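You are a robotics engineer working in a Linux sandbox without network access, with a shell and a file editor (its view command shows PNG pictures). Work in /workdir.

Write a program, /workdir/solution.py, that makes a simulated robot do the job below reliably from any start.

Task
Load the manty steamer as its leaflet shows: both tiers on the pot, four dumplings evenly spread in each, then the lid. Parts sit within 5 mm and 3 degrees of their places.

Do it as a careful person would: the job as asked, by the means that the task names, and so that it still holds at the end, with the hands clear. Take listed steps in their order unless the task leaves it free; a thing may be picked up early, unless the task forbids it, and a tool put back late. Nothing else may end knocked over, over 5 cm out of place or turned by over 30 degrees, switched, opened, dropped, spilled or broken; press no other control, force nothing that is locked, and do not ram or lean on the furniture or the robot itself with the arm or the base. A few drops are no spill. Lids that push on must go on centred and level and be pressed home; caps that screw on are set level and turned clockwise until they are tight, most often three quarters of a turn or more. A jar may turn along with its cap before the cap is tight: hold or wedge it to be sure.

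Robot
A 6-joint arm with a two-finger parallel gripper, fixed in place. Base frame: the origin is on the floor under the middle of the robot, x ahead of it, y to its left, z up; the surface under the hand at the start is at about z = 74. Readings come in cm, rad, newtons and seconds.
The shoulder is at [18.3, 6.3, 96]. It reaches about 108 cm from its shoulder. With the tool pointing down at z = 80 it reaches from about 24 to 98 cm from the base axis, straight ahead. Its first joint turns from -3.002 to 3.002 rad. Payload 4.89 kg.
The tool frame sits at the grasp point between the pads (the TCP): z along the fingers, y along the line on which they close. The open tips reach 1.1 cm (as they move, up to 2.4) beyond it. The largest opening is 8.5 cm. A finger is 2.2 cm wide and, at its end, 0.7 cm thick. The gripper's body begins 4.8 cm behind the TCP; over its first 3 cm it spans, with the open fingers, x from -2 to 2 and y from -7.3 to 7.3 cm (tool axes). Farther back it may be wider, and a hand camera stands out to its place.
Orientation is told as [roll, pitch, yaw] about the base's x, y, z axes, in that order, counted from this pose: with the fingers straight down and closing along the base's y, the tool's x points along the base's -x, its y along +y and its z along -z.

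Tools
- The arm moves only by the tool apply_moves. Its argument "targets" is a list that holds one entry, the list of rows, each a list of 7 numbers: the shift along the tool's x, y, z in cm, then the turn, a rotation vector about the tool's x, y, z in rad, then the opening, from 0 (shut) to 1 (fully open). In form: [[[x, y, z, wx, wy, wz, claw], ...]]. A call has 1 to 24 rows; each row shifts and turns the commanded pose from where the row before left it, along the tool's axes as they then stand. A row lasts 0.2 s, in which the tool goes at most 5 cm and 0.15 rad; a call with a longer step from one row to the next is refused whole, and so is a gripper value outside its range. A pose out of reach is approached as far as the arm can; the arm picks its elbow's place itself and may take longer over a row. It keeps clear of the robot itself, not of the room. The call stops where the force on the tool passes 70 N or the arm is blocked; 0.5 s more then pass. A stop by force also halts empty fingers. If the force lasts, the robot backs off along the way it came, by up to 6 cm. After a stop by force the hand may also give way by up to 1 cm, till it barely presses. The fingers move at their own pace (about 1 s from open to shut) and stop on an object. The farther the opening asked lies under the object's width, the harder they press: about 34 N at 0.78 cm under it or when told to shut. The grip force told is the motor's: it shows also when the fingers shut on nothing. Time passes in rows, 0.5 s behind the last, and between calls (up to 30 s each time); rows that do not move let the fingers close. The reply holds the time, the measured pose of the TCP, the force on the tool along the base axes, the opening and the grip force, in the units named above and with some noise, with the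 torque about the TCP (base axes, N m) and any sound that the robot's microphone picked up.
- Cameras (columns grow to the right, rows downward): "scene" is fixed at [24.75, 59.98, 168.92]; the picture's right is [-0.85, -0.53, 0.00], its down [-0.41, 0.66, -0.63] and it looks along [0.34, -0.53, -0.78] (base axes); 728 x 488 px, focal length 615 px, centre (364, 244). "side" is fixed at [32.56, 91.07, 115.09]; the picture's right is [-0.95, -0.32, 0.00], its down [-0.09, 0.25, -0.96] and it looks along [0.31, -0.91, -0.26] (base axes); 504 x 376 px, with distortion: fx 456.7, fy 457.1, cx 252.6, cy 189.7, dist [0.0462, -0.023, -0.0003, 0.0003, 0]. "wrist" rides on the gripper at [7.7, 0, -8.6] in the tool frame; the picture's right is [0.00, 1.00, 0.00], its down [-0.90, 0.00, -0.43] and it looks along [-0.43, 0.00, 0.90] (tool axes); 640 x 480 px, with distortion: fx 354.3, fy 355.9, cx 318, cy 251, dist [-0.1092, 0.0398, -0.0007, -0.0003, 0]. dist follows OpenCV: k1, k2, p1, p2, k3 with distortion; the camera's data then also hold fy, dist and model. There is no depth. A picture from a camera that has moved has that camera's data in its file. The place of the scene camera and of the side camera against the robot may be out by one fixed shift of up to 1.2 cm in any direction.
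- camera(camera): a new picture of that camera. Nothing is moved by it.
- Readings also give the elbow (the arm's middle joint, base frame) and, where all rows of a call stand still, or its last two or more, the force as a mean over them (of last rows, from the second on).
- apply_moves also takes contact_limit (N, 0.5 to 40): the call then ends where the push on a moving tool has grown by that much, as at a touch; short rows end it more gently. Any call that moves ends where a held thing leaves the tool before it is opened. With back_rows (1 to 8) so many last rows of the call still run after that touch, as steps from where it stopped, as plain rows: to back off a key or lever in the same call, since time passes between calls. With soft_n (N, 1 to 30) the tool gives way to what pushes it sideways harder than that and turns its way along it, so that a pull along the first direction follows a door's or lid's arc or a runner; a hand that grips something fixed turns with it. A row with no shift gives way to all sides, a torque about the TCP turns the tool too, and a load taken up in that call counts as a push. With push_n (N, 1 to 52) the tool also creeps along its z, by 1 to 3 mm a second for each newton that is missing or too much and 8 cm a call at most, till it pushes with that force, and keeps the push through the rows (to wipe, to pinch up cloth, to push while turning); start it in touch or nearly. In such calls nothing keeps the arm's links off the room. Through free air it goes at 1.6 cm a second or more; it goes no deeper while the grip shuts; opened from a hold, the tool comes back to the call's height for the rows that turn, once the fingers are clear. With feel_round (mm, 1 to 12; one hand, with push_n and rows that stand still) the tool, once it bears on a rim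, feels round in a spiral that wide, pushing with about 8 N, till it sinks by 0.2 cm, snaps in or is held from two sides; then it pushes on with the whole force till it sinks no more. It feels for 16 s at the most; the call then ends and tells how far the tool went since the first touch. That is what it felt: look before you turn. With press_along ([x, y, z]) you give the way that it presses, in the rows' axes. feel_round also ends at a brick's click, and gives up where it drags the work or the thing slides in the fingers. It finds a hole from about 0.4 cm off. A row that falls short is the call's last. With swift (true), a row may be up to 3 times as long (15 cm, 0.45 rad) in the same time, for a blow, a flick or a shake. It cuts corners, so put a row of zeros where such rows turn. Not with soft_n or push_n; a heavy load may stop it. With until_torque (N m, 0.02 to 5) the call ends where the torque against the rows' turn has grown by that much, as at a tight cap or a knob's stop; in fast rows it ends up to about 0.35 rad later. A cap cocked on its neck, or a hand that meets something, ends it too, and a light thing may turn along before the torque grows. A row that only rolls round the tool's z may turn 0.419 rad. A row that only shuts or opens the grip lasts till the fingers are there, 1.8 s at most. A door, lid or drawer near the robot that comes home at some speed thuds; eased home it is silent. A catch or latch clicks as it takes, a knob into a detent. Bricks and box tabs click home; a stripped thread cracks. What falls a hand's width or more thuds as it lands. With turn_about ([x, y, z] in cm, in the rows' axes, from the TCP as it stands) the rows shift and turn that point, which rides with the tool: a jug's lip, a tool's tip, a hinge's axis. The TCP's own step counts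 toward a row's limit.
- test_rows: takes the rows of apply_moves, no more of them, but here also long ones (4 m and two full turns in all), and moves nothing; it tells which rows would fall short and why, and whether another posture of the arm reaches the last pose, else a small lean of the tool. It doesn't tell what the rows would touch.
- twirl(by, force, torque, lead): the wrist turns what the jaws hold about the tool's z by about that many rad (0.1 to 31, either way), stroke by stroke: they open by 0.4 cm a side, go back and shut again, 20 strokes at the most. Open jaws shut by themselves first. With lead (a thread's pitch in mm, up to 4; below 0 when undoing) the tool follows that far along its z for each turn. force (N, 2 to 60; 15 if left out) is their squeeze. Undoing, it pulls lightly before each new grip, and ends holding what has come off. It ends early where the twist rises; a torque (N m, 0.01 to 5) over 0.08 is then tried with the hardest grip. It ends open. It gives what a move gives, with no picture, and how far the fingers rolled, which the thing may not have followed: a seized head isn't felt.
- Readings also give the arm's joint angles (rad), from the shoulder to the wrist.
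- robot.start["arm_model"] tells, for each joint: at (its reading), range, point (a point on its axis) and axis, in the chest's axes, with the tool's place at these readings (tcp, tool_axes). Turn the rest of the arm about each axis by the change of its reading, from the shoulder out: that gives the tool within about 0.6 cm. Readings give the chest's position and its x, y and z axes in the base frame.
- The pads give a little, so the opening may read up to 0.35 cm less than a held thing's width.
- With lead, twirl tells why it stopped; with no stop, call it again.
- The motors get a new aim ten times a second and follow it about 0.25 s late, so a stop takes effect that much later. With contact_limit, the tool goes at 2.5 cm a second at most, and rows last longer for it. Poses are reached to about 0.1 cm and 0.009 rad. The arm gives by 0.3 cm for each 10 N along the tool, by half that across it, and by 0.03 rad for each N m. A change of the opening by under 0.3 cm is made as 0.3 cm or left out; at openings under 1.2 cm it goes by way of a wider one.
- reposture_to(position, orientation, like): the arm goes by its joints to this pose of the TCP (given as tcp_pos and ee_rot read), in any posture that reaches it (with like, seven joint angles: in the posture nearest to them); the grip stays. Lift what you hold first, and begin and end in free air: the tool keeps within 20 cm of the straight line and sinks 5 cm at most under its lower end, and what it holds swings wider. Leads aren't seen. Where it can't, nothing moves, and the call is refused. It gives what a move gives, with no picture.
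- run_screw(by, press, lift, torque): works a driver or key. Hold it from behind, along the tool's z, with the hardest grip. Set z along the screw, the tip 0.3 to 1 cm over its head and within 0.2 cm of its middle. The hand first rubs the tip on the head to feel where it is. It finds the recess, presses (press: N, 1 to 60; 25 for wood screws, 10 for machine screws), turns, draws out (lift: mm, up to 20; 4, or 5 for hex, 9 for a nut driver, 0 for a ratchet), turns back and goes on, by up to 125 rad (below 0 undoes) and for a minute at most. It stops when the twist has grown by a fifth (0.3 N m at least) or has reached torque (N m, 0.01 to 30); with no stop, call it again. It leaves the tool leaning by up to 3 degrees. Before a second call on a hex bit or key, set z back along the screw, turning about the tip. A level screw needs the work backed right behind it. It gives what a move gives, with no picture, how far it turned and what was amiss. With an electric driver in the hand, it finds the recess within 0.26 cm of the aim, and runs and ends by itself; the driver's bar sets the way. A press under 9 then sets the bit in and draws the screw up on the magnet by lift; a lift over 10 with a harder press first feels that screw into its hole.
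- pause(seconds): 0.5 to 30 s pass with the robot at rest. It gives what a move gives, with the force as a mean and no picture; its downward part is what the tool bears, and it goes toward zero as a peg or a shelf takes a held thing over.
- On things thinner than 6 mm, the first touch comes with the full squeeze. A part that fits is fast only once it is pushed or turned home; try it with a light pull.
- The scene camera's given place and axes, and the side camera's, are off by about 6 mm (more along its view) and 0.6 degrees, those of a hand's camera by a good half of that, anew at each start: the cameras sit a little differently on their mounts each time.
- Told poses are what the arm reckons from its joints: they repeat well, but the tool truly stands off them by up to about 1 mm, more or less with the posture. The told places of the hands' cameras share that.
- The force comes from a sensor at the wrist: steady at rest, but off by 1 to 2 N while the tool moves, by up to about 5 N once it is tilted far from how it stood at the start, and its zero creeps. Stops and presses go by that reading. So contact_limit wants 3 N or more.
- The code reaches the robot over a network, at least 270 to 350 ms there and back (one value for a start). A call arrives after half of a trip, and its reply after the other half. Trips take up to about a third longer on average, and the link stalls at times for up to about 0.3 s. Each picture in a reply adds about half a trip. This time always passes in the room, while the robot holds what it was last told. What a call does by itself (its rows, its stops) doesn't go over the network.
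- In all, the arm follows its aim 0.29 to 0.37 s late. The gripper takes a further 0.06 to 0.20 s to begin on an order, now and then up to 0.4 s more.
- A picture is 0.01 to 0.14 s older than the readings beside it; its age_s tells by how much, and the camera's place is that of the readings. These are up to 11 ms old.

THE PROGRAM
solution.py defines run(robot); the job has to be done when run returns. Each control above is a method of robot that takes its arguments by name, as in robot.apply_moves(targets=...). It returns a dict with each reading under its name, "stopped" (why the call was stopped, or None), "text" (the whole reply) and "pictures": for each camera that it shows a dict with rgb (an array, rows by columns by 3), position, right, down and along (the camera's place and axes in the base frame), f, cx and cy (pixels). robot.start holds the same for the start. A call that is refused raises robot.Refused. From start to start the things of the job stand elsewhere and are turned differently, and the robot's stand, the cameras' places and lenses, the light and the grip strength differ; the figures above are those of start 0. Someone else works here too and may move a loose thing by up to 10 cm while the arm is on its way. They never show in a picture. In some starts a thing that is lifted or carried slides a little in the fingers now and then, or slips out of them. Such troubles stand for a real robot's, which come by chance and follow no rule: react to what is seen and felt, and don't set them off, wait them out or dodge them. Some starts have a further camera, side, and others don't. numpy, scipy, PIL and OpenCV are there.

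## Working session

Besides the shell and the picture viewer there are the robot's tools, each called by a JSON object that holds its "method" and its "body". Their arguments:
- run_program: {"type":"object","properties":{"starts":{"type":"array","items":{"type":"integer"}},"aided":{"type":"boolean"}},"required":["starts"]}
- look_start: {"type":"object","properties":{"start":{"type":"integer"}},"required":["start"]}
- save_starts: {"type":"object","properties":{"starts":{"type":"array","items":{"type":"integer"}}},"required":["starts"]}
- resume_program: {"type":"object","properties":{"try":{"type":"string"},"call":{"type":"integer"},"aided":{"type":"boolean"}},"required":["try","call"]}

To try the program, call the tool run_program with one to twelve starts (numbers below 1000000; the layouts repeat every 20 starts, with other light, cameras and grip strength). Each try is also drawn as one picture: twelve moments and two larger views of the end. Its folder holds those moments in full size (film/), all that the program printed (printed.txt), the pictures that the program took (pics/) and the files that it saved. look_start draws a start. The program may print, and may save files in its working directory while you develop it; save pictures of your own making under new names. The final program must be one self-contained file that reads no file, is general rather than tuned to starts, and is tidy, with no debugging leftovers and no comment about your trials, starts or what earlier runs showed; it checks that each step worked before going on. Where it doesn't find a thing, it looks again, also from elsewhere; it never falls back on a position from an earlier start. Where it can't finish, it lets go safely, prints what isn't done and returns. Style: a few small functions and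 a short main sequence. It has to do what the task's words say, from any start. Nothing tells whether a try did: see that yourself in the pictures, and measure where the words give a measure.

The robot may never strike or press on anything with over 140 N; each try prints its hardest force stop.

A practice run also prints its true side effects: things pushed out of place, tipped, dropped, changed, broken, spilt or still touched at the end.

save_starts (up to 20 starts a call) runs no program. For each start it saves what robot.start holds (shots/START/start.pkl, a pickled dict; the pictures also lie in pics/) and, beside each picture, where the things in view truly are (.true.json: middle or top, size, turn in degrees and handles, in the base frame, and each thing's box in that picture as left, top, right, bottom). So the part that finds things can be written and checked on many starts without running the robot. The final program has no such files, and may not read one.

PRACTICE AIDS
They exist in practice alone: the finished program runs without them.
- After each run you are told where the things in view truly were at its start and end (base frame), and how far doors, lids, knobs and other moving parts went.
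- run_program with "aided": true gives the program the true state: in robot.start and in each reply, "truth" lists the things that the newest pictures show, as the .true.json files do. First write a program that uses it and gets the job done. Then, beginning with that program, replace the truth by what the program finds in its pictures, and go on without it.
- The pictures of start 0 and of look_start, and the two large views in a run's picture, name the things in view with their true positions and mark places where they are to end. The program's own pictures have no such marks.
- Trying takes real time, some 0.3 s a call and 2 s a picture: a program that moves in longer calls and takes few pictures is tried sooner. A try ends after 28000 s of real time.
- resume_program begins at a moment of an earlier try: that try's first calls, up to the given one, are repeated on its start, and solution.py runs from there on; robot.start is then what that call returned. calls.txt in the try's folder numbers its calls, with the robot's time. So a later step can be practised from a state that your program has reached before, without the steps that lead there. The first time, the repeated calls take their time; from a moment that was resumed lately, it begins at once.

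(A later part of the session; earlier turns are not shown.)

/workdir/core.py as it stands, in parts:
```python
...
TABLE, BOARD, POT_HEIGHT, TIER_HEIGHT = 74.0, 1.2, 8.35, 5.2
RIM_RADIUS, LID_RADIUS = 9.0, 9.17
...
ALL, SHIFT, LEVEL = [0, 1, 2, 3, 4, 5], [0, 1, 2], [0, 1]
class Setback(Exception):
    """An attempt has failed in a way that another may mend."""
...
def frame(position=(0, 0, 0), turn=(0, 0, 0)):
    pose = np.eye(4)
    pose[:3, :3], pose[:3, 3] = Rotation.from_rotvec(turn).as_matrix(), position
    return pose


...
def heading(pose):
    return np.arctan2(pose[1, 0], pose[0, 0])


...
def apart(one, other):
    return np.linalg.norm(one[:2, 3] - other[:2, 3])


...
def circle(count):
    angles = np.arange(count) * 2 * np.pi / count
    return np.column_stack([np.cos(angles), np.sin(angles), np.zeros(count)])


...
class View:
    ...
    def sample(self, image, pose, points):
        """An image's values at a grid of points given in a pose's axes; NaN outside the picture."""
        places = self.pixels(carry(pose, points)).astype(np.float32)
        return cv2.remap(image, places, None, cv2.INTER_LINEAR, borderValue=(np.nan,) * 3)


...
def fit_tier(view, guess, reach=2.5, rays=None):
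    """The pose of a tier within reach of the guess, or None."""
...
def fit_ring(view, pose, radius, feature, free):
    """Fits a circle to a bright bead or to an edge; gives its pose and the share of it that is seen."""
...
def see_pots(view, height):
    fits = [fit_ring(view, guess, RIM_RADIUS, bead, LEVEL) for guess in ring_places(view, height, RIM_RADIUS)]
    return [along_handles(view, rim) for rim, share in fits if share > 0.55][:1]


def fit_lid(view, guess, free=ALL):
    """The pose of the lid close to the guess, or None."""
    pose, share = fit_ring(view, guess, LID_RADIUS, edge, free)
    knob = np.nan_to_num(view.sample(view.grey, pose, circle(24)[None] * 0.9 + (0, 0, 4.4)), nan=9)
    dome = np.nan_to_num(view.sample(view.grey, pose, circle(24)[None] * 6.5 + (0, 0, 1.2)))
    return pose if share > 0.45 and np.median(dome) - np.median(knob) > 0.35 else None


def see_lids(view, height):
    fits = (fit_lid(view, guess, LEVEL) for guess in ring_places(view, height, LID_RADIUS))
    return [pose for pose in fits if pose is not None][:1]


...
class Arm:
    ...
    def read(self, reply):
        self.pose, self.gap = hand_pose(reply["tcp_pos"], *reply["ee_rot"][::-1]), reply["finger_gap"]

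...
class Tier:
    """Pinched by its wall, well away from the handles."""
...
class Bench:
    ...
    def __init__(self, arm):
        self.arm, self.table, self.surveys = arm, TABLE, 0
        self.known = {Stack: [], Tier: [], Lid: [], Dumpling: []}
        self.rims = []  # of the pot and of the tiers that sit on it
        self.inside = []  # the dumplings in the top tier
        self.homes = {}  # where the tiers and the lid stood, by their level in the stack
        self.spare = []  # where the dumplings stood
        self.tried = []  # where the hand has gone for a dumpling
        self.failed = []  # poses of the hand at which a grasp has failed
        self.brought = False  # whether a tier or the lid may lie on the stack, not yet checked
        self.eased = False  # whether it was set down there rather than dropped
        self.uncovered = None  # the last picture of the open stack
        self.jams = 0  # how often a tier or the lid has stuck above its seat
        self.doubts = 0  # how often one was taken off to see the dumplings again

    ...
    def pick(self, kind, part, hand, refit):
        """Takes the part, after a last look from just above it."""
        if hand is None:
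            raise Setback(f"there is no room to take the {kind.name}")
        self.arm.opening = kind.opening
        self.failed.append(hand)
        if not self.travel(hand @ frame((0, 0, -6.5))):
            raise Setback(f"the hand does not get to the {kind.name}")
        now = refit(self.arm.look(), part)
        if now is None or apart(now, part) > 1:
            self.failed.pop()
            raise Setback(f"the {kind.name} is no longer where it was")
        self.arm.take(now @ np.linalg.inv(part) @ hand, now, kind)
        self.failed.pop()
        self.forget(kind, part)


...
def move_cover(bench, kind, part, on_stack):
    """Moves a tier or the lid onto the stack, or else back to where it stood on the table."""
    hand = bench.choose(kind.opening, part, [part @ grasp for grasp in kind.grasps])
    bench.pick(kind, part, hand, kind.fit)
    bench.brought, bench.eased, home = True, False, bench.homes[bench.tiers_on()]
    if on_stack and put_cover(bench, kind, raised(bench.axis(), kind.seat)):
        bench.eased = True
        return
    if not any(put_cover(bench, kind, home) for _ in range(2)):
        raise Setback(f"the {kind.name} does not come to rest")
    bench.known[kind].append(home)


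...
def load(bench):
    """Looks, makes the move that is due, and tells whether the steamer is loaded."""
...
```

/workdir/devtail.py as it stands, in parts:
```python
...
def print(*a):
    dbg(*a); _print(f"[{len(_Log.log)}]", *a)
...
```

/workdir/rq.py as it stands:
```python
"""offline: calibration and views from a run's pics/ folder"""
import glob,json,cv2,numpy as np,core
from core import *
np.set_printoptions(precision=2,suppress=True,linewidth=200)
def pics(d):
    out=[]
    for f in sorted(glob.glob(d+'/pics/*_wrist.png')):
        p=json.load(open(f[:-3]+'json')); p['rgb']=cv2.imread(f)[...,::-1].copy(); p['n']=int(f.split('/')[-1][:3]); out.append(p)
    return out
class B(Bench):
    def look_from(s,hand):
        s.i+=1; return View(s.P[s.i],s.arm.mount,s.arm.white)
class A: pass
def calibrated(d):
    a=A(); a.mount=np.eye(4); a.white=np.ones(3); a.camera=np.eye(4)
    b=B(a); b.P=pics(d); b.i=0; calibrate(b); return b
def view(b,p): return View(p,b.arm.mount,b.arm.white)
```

View /workdir/v/a.png

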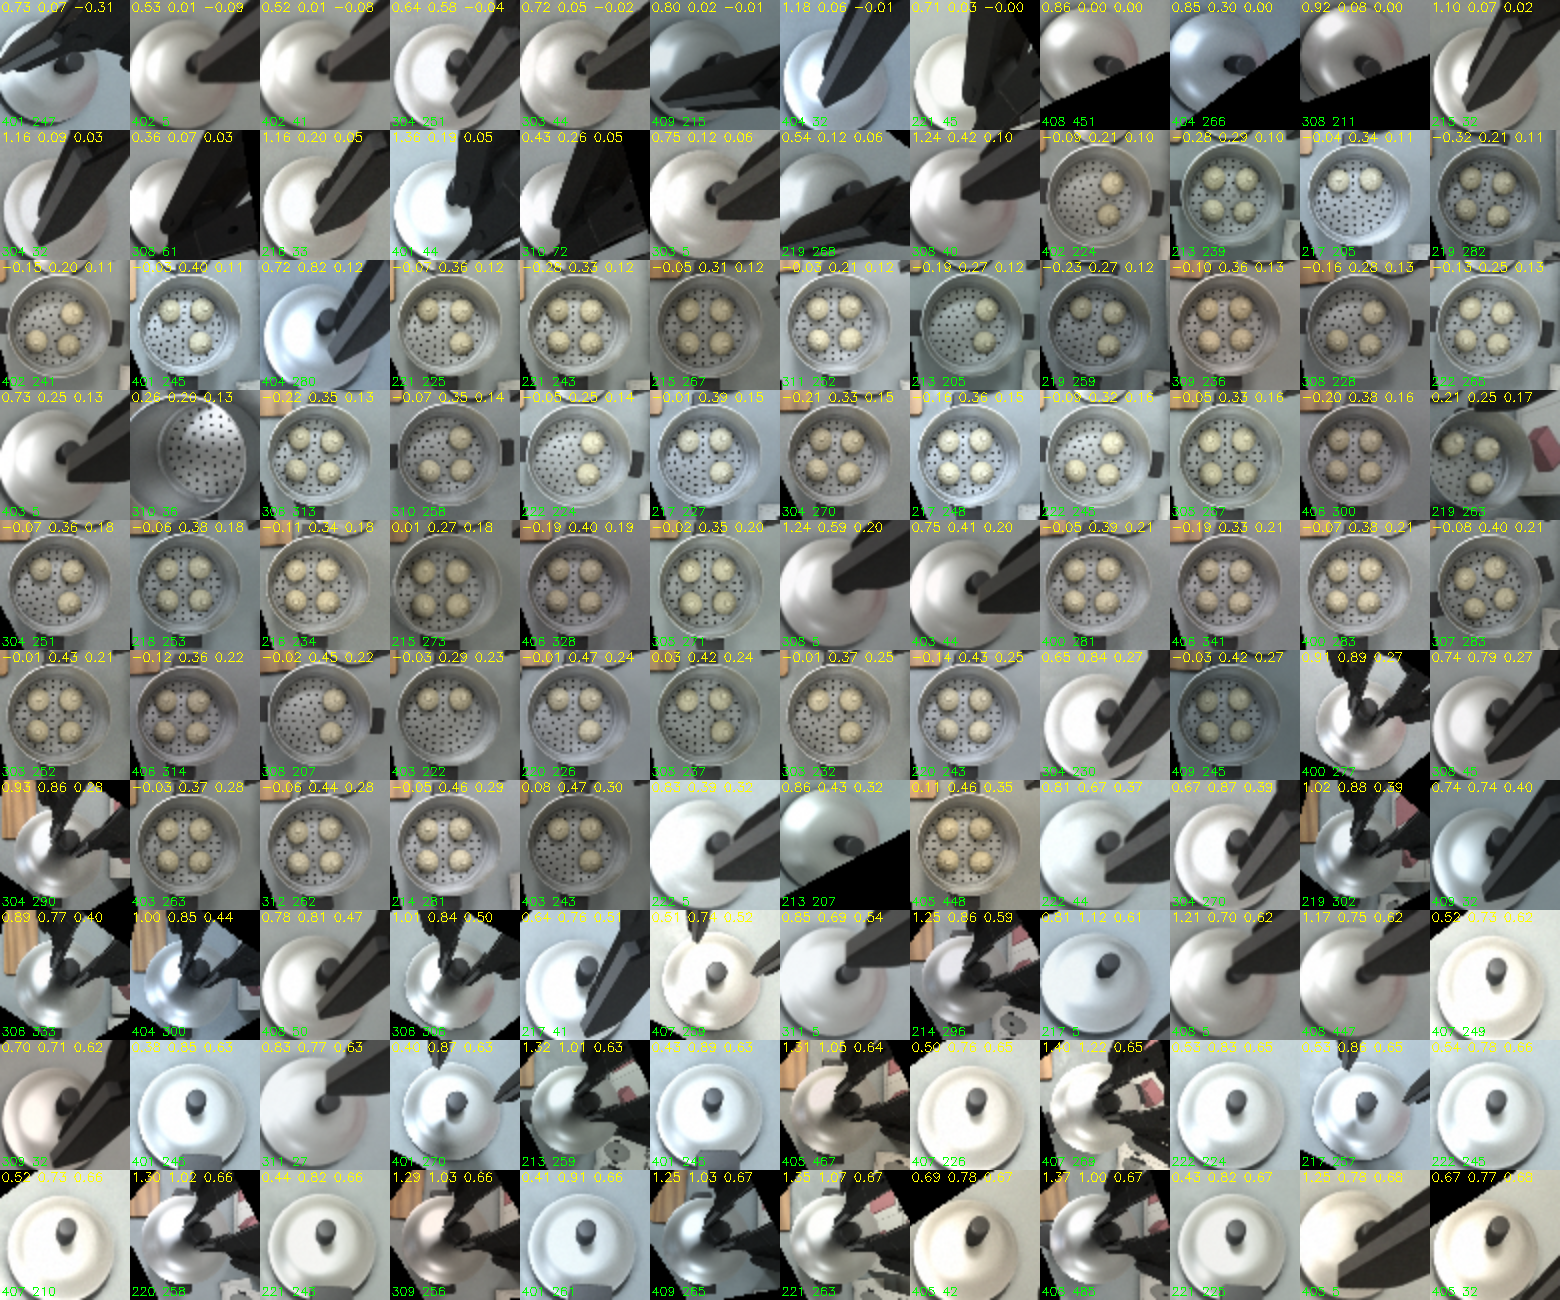

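```bash
cd /workdir && cat > t23.py <<'E'
import pickle,numpy as np,cv2,warnings
warnings.simplefilter('ignore')
r=pickle.load(open('knobs.pkl','rb'))
def I(x): return int(round((x-0.3)/0.1))
def m(a,n): return np.median(np.nan_to_num(a,nan=n))
def old(e): return m(e[6],0)-m(e[5][:,I(0.9)],9)
def new(e): return (m(e[6],0)+m(e[5][:,I(2.3)],0))/2-m(e[5][:,I(0.9)],9)
S=np.array([(old(e),new(e),e[3],e[4]) for e in r])
o=np.argsort(S[:,1])
for k in (0,1): print(np.histogram(S[:,k],np.arange(-.2,1.2,0.05))[0])
sel=[i for i in o if 0.12<S[i,1]<0.6 or (S[i,0]>0.35)!=(S[i,1]>0.35)]
print(len(sel))
T=[]
for i in sel[:120]:
    t=cv2.resize(r[i][7][...,::-1],(130,130)).copy()
    cv2.putText(t,'%.2f %.2f'%tuple(S[i,:2]),(1,13),0,0.5,(0,0,255),2); cv2.putText(t,'%s %d'%(r[i][0][-3:],r[i][1]),(1,125),0,0.4,(0,255,0),1)
    T.append(t)
while len(T)%12: T.append(T[0]*0)
cv2.imwrite('v/a.png',np.vstack([np.hstack(T[k:k+12]) for k in range(0,len(T),12)]))
E
python3 t23.py
```

```text
[46 38 32 27 11  6  3  1  1  1  5  2  6  8 21 22 23 27 55 30 37 25 33 33
 24 12  4]
[34 72 61 34 24 26  6  4  5  2  1  6  1  4  9 21 30 51 55 34 42 43 45 29
 19  5  1]
54
```

View /workdir/v/a.png

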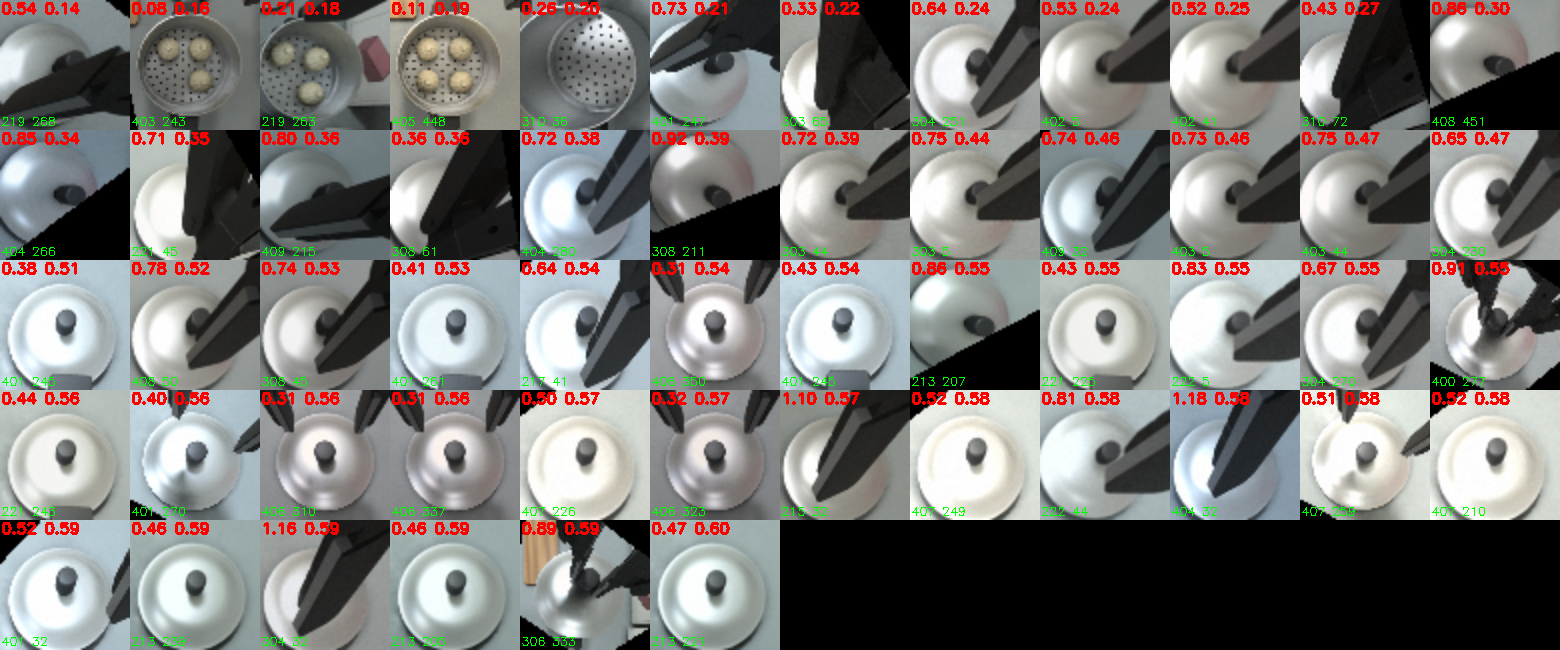

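```bash
cd /workdir && cp final.py final_v2.py && python3 - <<'E'
s=open('final.py').read()
old=s[s.index('def fit_lid('):s.index('def see_lids(')]
new='''def fit_lid(view, guess, free=ALL):
    """The pose of the lid close to the guess, told by its edge and its dark knob, or None."""
    def shade(radius, rise, unseen):
        ring = view.sample(view.grey, pose, circle(24)[None] * radius + (0, 0, rise))
        return np.median(np.nan_to_num(ring, nan=unseen))
    pose, share = fit_ring(view, guess, LID_RADIUS, edge, free)
    knob, beside, dome = shade(0.9, 4.4, 9), shade(2.3, 4.4, 0), shade(6.5, 1.2, 0)
    return pose if share > 0.45 and (beside + dome) / 2 - knob > 0.35 else None


'''
s=s.replace(old,new)
a='''        if now is None or apart(now, part) > 1:
            self.failed.pop()
            raise Setback(f"the {kind.name} is no longer where it was")
'''
b='''        if now is None or apart(now, part) > 1:
            raise Setback(f"the {kind.name} does not show where it was")
'''
assert a in s
s=s.replace(a,b)
s=s.replace("self.failed = []  # poses of the hand at which a grasp has failed","self.failed = []  # poses of the hand at which a grasp or the look before it has failed")
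open('final.py','w').write(s)
E
cp final.py core.py; diff final_v2.py final.py
python3 - <<'E'
import cv2,glob,numpy as np
for st in (405,408):
    fs=sorted(glob.glob(f'/workdir/runs/039_start{st}/pics/*_wrist.png'))[12:]
    T=[]
    for f in fs:
        t=cv2.resize(cv2.imread(f),(176,132),interpolation=cv2.INTER_AREA); cv2.putText(t,f.split('/')[-1][:3],(1,13),0,0.5,(0,0,255),2); T.append(t)
    while len(T)%11: T.append(T[0]*0)
    cv2.imwrite(f'/workdir/v/m{st}.png',np.vstack([np.hstack(T[k:k+11]) for k in range(0,len(T),11)])); print(len(T))
E
```

```text
322c322,325
<     """The pose of the lid close to the guess, or None."""
---
>     """The pose of the lid close to the guess, told by its edge and its dark knob, or None."""
>     def shade(radius, rise, unseen):
>         ring = view.sample(view.grey, pose, circle(24)[None] * radius + (0, 0, rise))
>         return np.median(np.nan_to_num(ring, nan=unseen))
324,326c327,328
<     knob = np.nan_to_num(view.sample(view.grey, pose, circle(24)[None] * 0.9 + (0, 0, 4.4)), nan=9)
<     dome = np.nan_to_num(view.sample(view.grey, pose, circle(24)[None] * 6.5 + (0, 0, 1.2)))
<     return pose if share > 0.45 and np.median(dome) - np.median(knob) > 0.35 else None
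---
>     knob, beside, dome = shade(0.9, 4.4, 9), shade(2.3, 4.4, 0), shade(6.5, 1.2, 0)
>     return pose if share > 0.45 and (beside + dome) / 2 - knob > 0.35 else None
587c589
<         self.failed = []  # poses of the hand at which a grasp has failed
---
>         self.failed = []  # poses of the hand at which a grasp or the look before it has failed
735,736c737
<             self.failed.pop()
<             raise Setback(f"the {kind.name} is no longer where it was")
---
>             raise Setback(f"the {kind.name} does not show where it was")
88
99
```

View /workdir/v/m405.png

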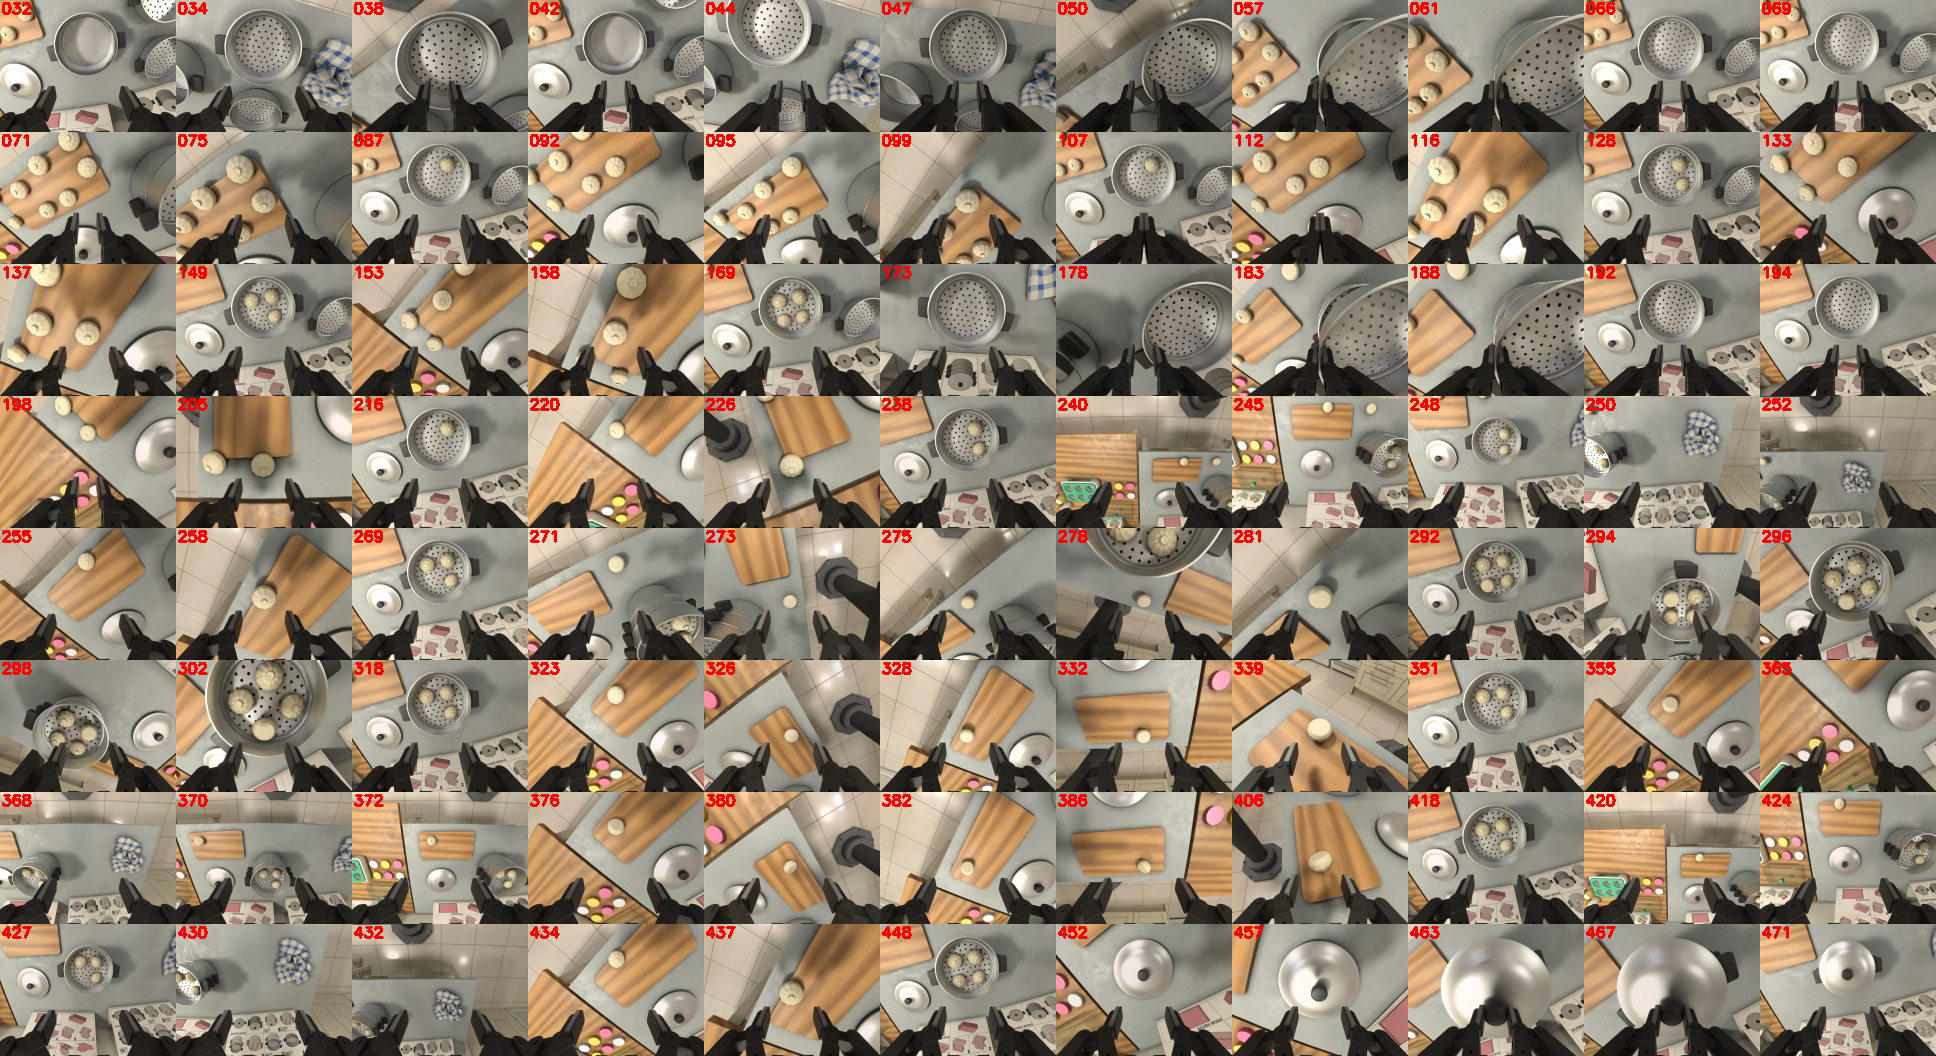

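View /workdir/v/m408.png

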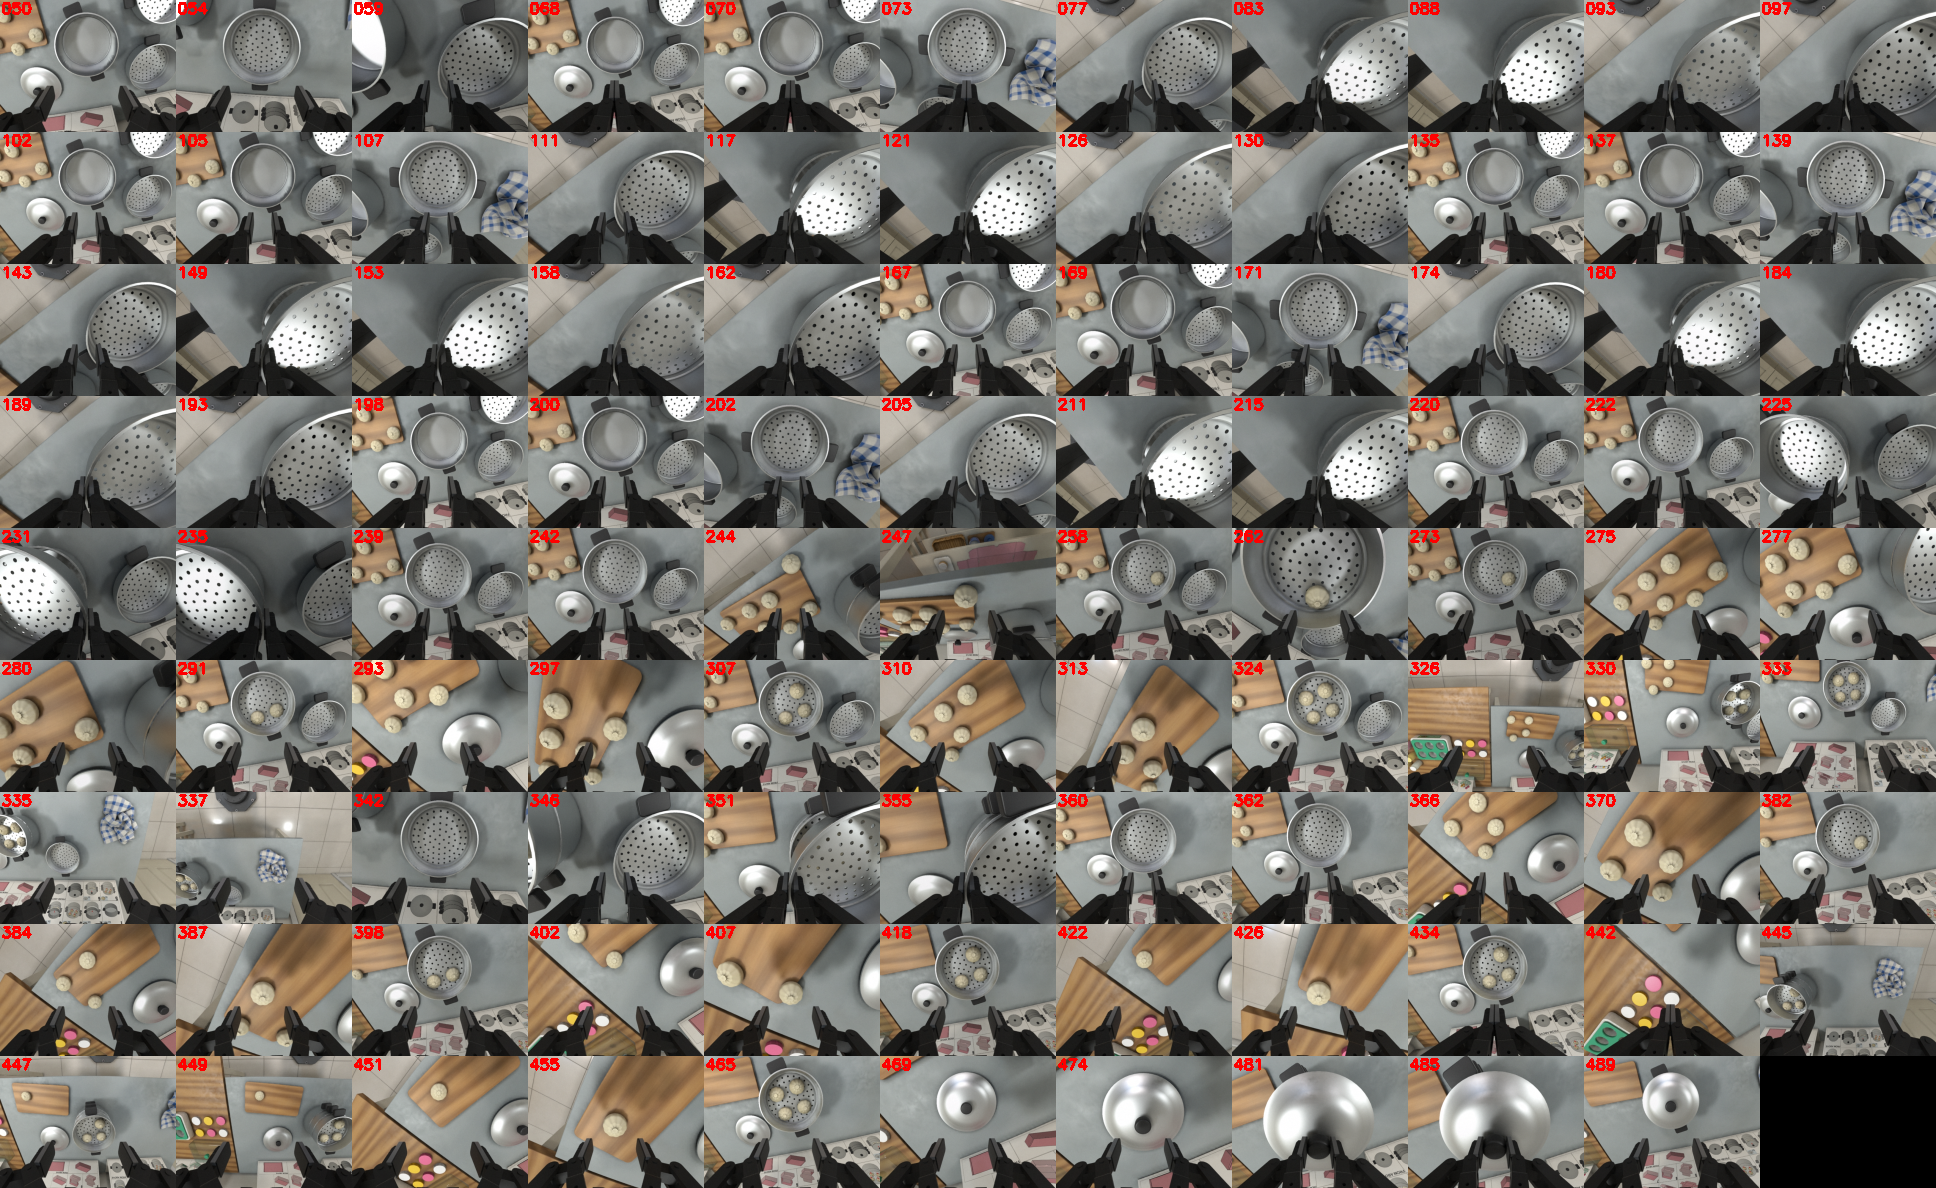

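```bash
cd /workdir && cat > t24.py <<'E'
from rq import *
b=calibrated('runs/039_start408')
P={p['n']:p for p in b.P}
print('table',b.table, 'seat', b.table+POT_HEIGHT+Tier.seat, 'mount',b.arm.mount[:3,3])
for n in (50,68,70,102,105,135,137,167,169,198,200):
    v=view(b,P[n]); r=see_pots(v,b.table+POT_HEIGHT)
    if r: print(n,'pot',r[0][:3,3],round(np.degrees(heading(r[0])),1))
for n,z in ((83,5.5),(88,0),(117,5.5),(121,0),(149,5.5),(153,0),(180,5.5),(184,0),(211,5.5),(215,0),(220,0),(222,0),(225,0),(231,5.5),(235,0),(239,0),(242,0),(351,10.1),(355,4.6),(360,4.6)):
    v=view(b,P[n]); g=frame((62,-15,b.table+POT_HEIGHT+Tier.seat+z))
    t=fit_tier(v,g)
    print(n,None if t is None else (t[:3,3], round(t[2,3]-g[2,3],2),round(np.degrees(heading(t)),1),np.degrees(t[:2,2])), 'eye',v.eye)
E
python3 t24.py; sed -n 55,110p runs/039_start408/calls.txt | tr '\n' ';'
```

```text
table 73.94889747827645 seat 81.69889747827645 mount [ 0.14 -0.24 -0.57]
50 pot [ 62.02 -15.02  82.3 ] 7.0
68 pot [ 62.01 -15.03  82.3 ] 7.0
70 pot [ 62.01 -15.    82.3 ] 7.0
102 pot [ 61.91 -14.99  82.3 ] 7.0
105 pot [ 61.91 -15.02  82.3 ] 7.0
135 pot [ 61.86 -15.04  82.3 ] 7.5
137 pot [ 61.87 -15.03  82.3 ] 7.5
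167 pot [ 61.82 -15.04  82.3 ] 7.5
169 pot [ 61.8  -15.06  82.3 ] 7.5
198 pot [ 61.74 -15.05  82.3 ] 7.5
200 pot [ 61.76 -15.06  82.3 ] 7.5
83 (array([ 62.19, -14.78,  87.07]), np.float64(-0.13), np.float64(9.0), array([1.22, 0.03])) eye [ 58.45  -3.5  100.54]
88 (array([ 61.9 , -15.02,  82.24]), np.float64(0.54), np.float64(7.4), array([0.19, 0.27])) eye [58.3  -3.57 95.64]
117 (array([ 62.02, -14.66,  87.31]), np.float64(0.12), np.float64(8.8), array([0.75, 0.15])) eye [ 58.17  -3.48 100.8 ]
121 (array([ 61.83, -15.05,  82.25]), np.float64(0.55), np.float64(7.2), array([0.07, 0.16])) eye [58.18 -3.73 95.73]
149 (array([ 61.92, -14.81,  87.31]), np.float64(0.11), np.float64(9.5), array([ 0.65, -0.03])) eye [ 57.95  -3.64 100.7 ]
153 (array([ 61.77, -15.05,  82.19]), np.float64(0.49), np.float64(7.5), array([0.24, 0.03])) eye [58.12 -3.71 95.61]
180 (array([ 61.88, -14.87,  86.65]), np.float64(-0.55), np.float64(9.5), array([0.67, 0.46])) eye [ 58.03  -3.55 100.6 ]
184 (array([ 61.7 , -15.08,  82.23]), np.float64(0.54), np.float64(7.6), array([0.2 , 0.04])) eye [58.05 -3.72 96.25]
211 (array([ 61.79, -14.78,  87.24]), np.float64(0.04), np.float64(9.2), array([0.94, 0.41])) eye [ 57.94  -3.47 100.67]
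215 (array([ 61.58, -15.13,  81.73]), np.float64(0.03), np.float64(7.7), array([ 0.19, -0.  ])) eye [57.94 -3.8  95.26]
220 (array([ 61.41, -15.26,  81.71]), np.float64(0.01), np.float64(7.7), array([-0.17,  0.23])) eye [ 54.62 -13.27 112.96]
222 (array([ 61.42, -15.28,  81.69]), np.float64(-0.01), np.float64(7.7), array([-0.28,  0.18])) eye [ 55.14 -13.58 114.09]
225 (array([ 61.52, -15.25,  81.71]), np.float64(0.01), np.float64(7.8), array([-0.05,  0.16])) eye [ 58.56  -3.33 101.62]
231 (array([ 61.93, -14.92,  87.09]), np.float64(-0.1), np.float64(8.6), array([-0.28, -0.87])) eye [ 58.82  -3.24 100.72]
235 (array([ 61.72, -15.14,  81.73]), np.float64(0.03), np.float64(7.6), array([-0.07,  0.27])) eye [58.94 -3.14 95.19]
239 (array([ 61.67, -15.16,  81.69]), np.float64(-0.01), np.float64(7.6), array([-0.16,  0.13])) eye [ 54.7  -13.14 112.97]
242 (array([ 61.63, -15.13,  81.69]), np.float64(-0.01), np.float64(7.6), array([-0.28,  0.11])) eye [ 55.39 -13.37 114.12]
351 (array([ 61.67, -15.06,  91.93]), np.float64(0.14), np.float64(9.5), array([-0.05,  0.37])) eye [ 52.31 -22.14 105.56]
355 (array([ 61.76, -15.05,  86.27]), np.float64(-0.03), np.float64(7.9), array([-0.12,  0.07])) eye [ 52.08 -22.    99.77]
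360 (array([ 61.87, -15.13,  86.26]), np.float64(-0.04), np.float64(7.8), array([-0.26,  0.21])) eye [ 54.58 -13.44 117.65]
55 93.5 s camera;56 95.7 s apply_moves;57 96.1 s camera;58 99.3 s apply_moves;59 99.8 s camera;60 100.6 s test_rows;61 104.0 s apply_moves;62 104.4 s camera;63 108.2 s apply_moves;64 110.0 s apply_moves;65 110.4 s test_rows;66 114.9 s apply_moves;67 115.2 s camera;68 116.9 s apply_moves;69 118.3 s apply_moves;70 120.1 s apply_moves;71 120.6 s camera;72 122.5 s apply_moves;73 122.9 s test_rows;74 127.2 s apply_moves;75 127.7 s camera;76 129.3 s apply_moves;77 130.8 s apply_moves;78 133.3 s apply_moves;79 133.8 s camera;80 135.6 s apply_moves;81 137.2 s apply_moves;82 140.2 s apply_moves;83 140.6 s camera;84 142.8 s apply_moves;85 143.2 s camera;86 146.5 s apply_moves;87 146.9 s camera;88 147.8 s test_rows;89 150.5 s apply_moves;90 150.9 s camera;91 154.7 s apply_moves;92 156.5 s apply_moves;93 156.9 s test_rows;94 161.3 s apply_moves;95 161.7 s camera;96 163.4 s apply_moves;97 164.8 s apply_moves;98 166.5 s apply_moves;99 166.9 s camera;100 168.8 s apply_moves;101 169.2 s test_rows;102 173.4 s apply_moves;103 173.8 s camera;104 175.6 s apply_moves;105 177.1 s apply_moves;106 179.5 s apply_moves;107 179.9 s camera;108 181.8 s apply_moves;109 183.4 s apply_moves;110 186.4 s apply_moves;
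```

```bash
cd /workdir && python3 - <<'E'
s=open('final.py').read()
a='''        bench.eased = True
        return
    if not any('''
b='''        bench.eased = True
        return
    bench.failed.append(hand)
    if not any('''
assert a in s
s=s.replace(a,b)
s=s.replace("self.failed = []  # poses of the hand at which a grasp or the look before it has failed","self.failed = []  # grasps, as poses of the hand, that have come to nothing")
open('final.py','w').write(s)
E
cp final.py core.py; cp final.py solution.py; python3 -m py_compile solution.py; diff final_v2.py final.py; awk 'length>120' final.py
```

```text
322c322,325
<     """The pose of the lid close to the guess, or None."""
---
>     """The pose of the lid close to the guess, told by its edge and its dark knob, or None."""
>     def shade(radius, rise, unseen):
>         ring = view.sample(view.grey, pose, circle(24)[None] * radius + (0, 0, rise))
>         return np.median(np.nan_to_num(ring, nan=unseen))
324,326c327,328
<     knob = np.nan_to_num(view.sample(view.grey, pose, circle(24)[None] * 0.9 + (0, 0, 4.4)), nan=9)
<     dome = np.nan_to_num(view.sample(view.grey, pose, circle(24)[None] * 6.5 + (0, 0, 1.2)))
<     return pose if share > 0.45 and np.median(dome) - np.median(knob) > 0.35 else None
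---
>     knob, beside, dome = shade(0.9, 4.4, 9), shade(2.3, 4.4, 0), shade(6.5, 1.2, 0)
>     return pose if share > 0.45 and (beside + dome) / 2 - knob > 0.35 else None
587c589
<         self.failed = []  # poses of the hand at which a grasp has failed
---
>         self.failed = []  # grasps, as poses of the hand, that have come to nothing
735,736c737
<             self.failed.pop()
<             raise Setback(f"the {kind.name} is no longer where it was")
---
>             raise Setback(f"the {kind.name} does not show where it was")
805a807
>     bench.failed.append(hand)
```

{"method": "run_program", "body": {"starts": [406,408]}}

```text
start 406: the program ran to its end; ended at 480 s after 229 calls; force stops 0; side effects: none; picture: runs/040_start406/film.png
truly, at the start (base frame, cm): steamer pot middle [47.7, -18.9, 78.2], turned -89.0 degrees; steamer tier middle [36.8, 7.5, 76.8], turned -88.0 degrees; frozen dumpling middle [39.6, -37.4, 76.9], turned 90.0 degrees; frozen dumpling middle [42.3, -44.5, 76.9], turned 165.0 degrees; frozen dumpling middle [39.6, -52.2, 76.9], turned -176.0 degrees; frozen dumpling middle [35.8, -62.4, 76.9], turned 25.0 degrees; steamer tier middle [60.0, 9.8, 76.8], turned -88.0 degrees; frozen dumpling middle [32.2, -34.1, 76.9], turned 84.0 degrees; frozen dumpling middle [31.1, -43.4, 76.9], turned 131.0 degrees; frozen dumpling middle [28.5, -52.8, 76.9], turned 87.0 degrees; frozen dumpling middle [25.8, -61.7, 76.2], turned 8.0 degrees; steamer lid middle [61.7, -50.1, 76.9], turned -113.0 degrees; steamer leaflet middle [82.5, 8.3, 88.3], turned -84.0 degrees
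truly, at the end (base frame, cm): steamer pot middle [47.7, -18.9, 78.2], turned -89.0 degrees; steamer tier middle [47.6, -18.9, 84.3], turned -88.0 degrees; frozen dumpling middle [51.1, -22.1, 83.6], turned 110.0 degrees; frozen dumpling middle [44.5, -22.4, 83.6], turned -85.0 degrees; frozen dumpling middle [44.2, -15.8, 83.6], turned -145.0 degrees; frozen dumpling middle [50.9, -15.6, 88.2], turned -25.0 degrees; steamer tier middle [47.8, -19.1, 88.9], turned -89.0 degrees; frozen dumpling middle [51.1, -22.2, 88.2], turned 104.0 degrees; frozen dumpling middle [50.9, -15.6, 83.6], turned 71.0 degrees; frozen dumpling middle [44.6, -22.5, 88.2], turned 36.0 degrees; frozen dumpling middle [44.4, -15.9, 88.2], turned -33.0 degrees; steamer lid middle [47.8, -19.0, 93.6], turned -78.0 degrees

start 408: the program ran to its end; ended at 512 s after 264 calls; force stops 0; side effects: none; picture: runs/040_start408/film.png
truly, at the start (base frame, cm): steamer pot middle [62.1, -15.0, 78.2], turned -173.0 degrees; steamer tier middle [51.6, 10.2, 76.8], turned -87.0 degrees; frozen dumpling middle [55.0, -30.9, 76.9], turned -108.0 degrees; frozen dumpling middle [57.7, -39.5, 76.9], turned 23.0 degrees; frozen dumpling middle [53.5, -46.8, 76.9], turned 179.0 degrees; frozen dumpling middle [57.0, -54.0, 76.9], turned -164.0 degrees; steamer tier middle [75.7, 6.7, 76.8], turned -179.0 degrees; frozen dumpling middle [41.4, -28.4, 76.3], turned 43.0 degrees; frozen dumpling middle [46.4, -38.8, 76.9], turned -40.0 degrees; frozen dumpling middle [45.8, -46.2, 76.9], turned 7.0 degrees; frozen dumpling middle [45.3, -56.3, 76.9], turned -160.0 degrees; steamer lid middle [75.1, -38.9, 76.9], turned -70.0 degrees; dumpling board middle [49.9, -42.8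, 74.6], turned -95.0 degrees
truly, at the end (base frame, cm): steamer pot middle [62.1, -15.0, 78.2], turned -173.0 degrees; steamer tier middle [61.9, -15.1, 88.9], turned -173.0 degrees; frozen dumpling middle [65.8, -18.0, 83.6], turned -116.0 degrees; frozen dumpling middle [59.1, -18.8, 88.2], turned -38.0 degrees; frozen dumpling middle [59.2, -18.7, 83.6], turned -81.0 degrees; frozen dumpling middle [65.7, -18.0, 88.2], turned -145.0 degrees; steamer tier middle [62.1, -15.1, 84.3], turned -173.0 degrees; frozen dumpling middle [65.0, -11.3, 83.6], turned 98.0 degrees; frozen dumpling middle [58.4, -12.2, 83.6], turned -22.0 degrees; frozen dumpling middle [64.7, -11.5, 88.2], turned -63.0 degrees; frozen dumpling middle [58.2, -12.2, 88.2], turned -130.0 degrees; steamer lid middle [62.0, -15.1, 93.6], turned -63.0 degrees
truly, parts that move: light switch rocker turns from -7 (shut) to 7 (open) degrees: 7 at the start, 7 to 7 on the way, 7 at the end; pink bun box left back ear turns from 90 (shut) to 0 (open) degrees: 0 at the start, 0 to 0 on the way, 0 at the end; pink bun box right front ear turns from 90 (shut) to 0 (open) degrees: -0 at the start, -0 to -0 on the way, -0 at the end; pink bun box right outer wall turns from 90 (shut) to 0 (open) degrees: 0 at the start, 0 to 0 on the way, 0 at the end; pink bun box right inner wall turns from 90 (shut) to 0 (open) degrees: 0 at the start, 0 to 0 on the way, 0 at the end; pink bun box left front ear turns from 90 (shut) to 0 (open) degrees: -0 at the start, -0 to -0 on the way, -0 at the end
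Setback: the dumpling has slipped out of the fingers.
```

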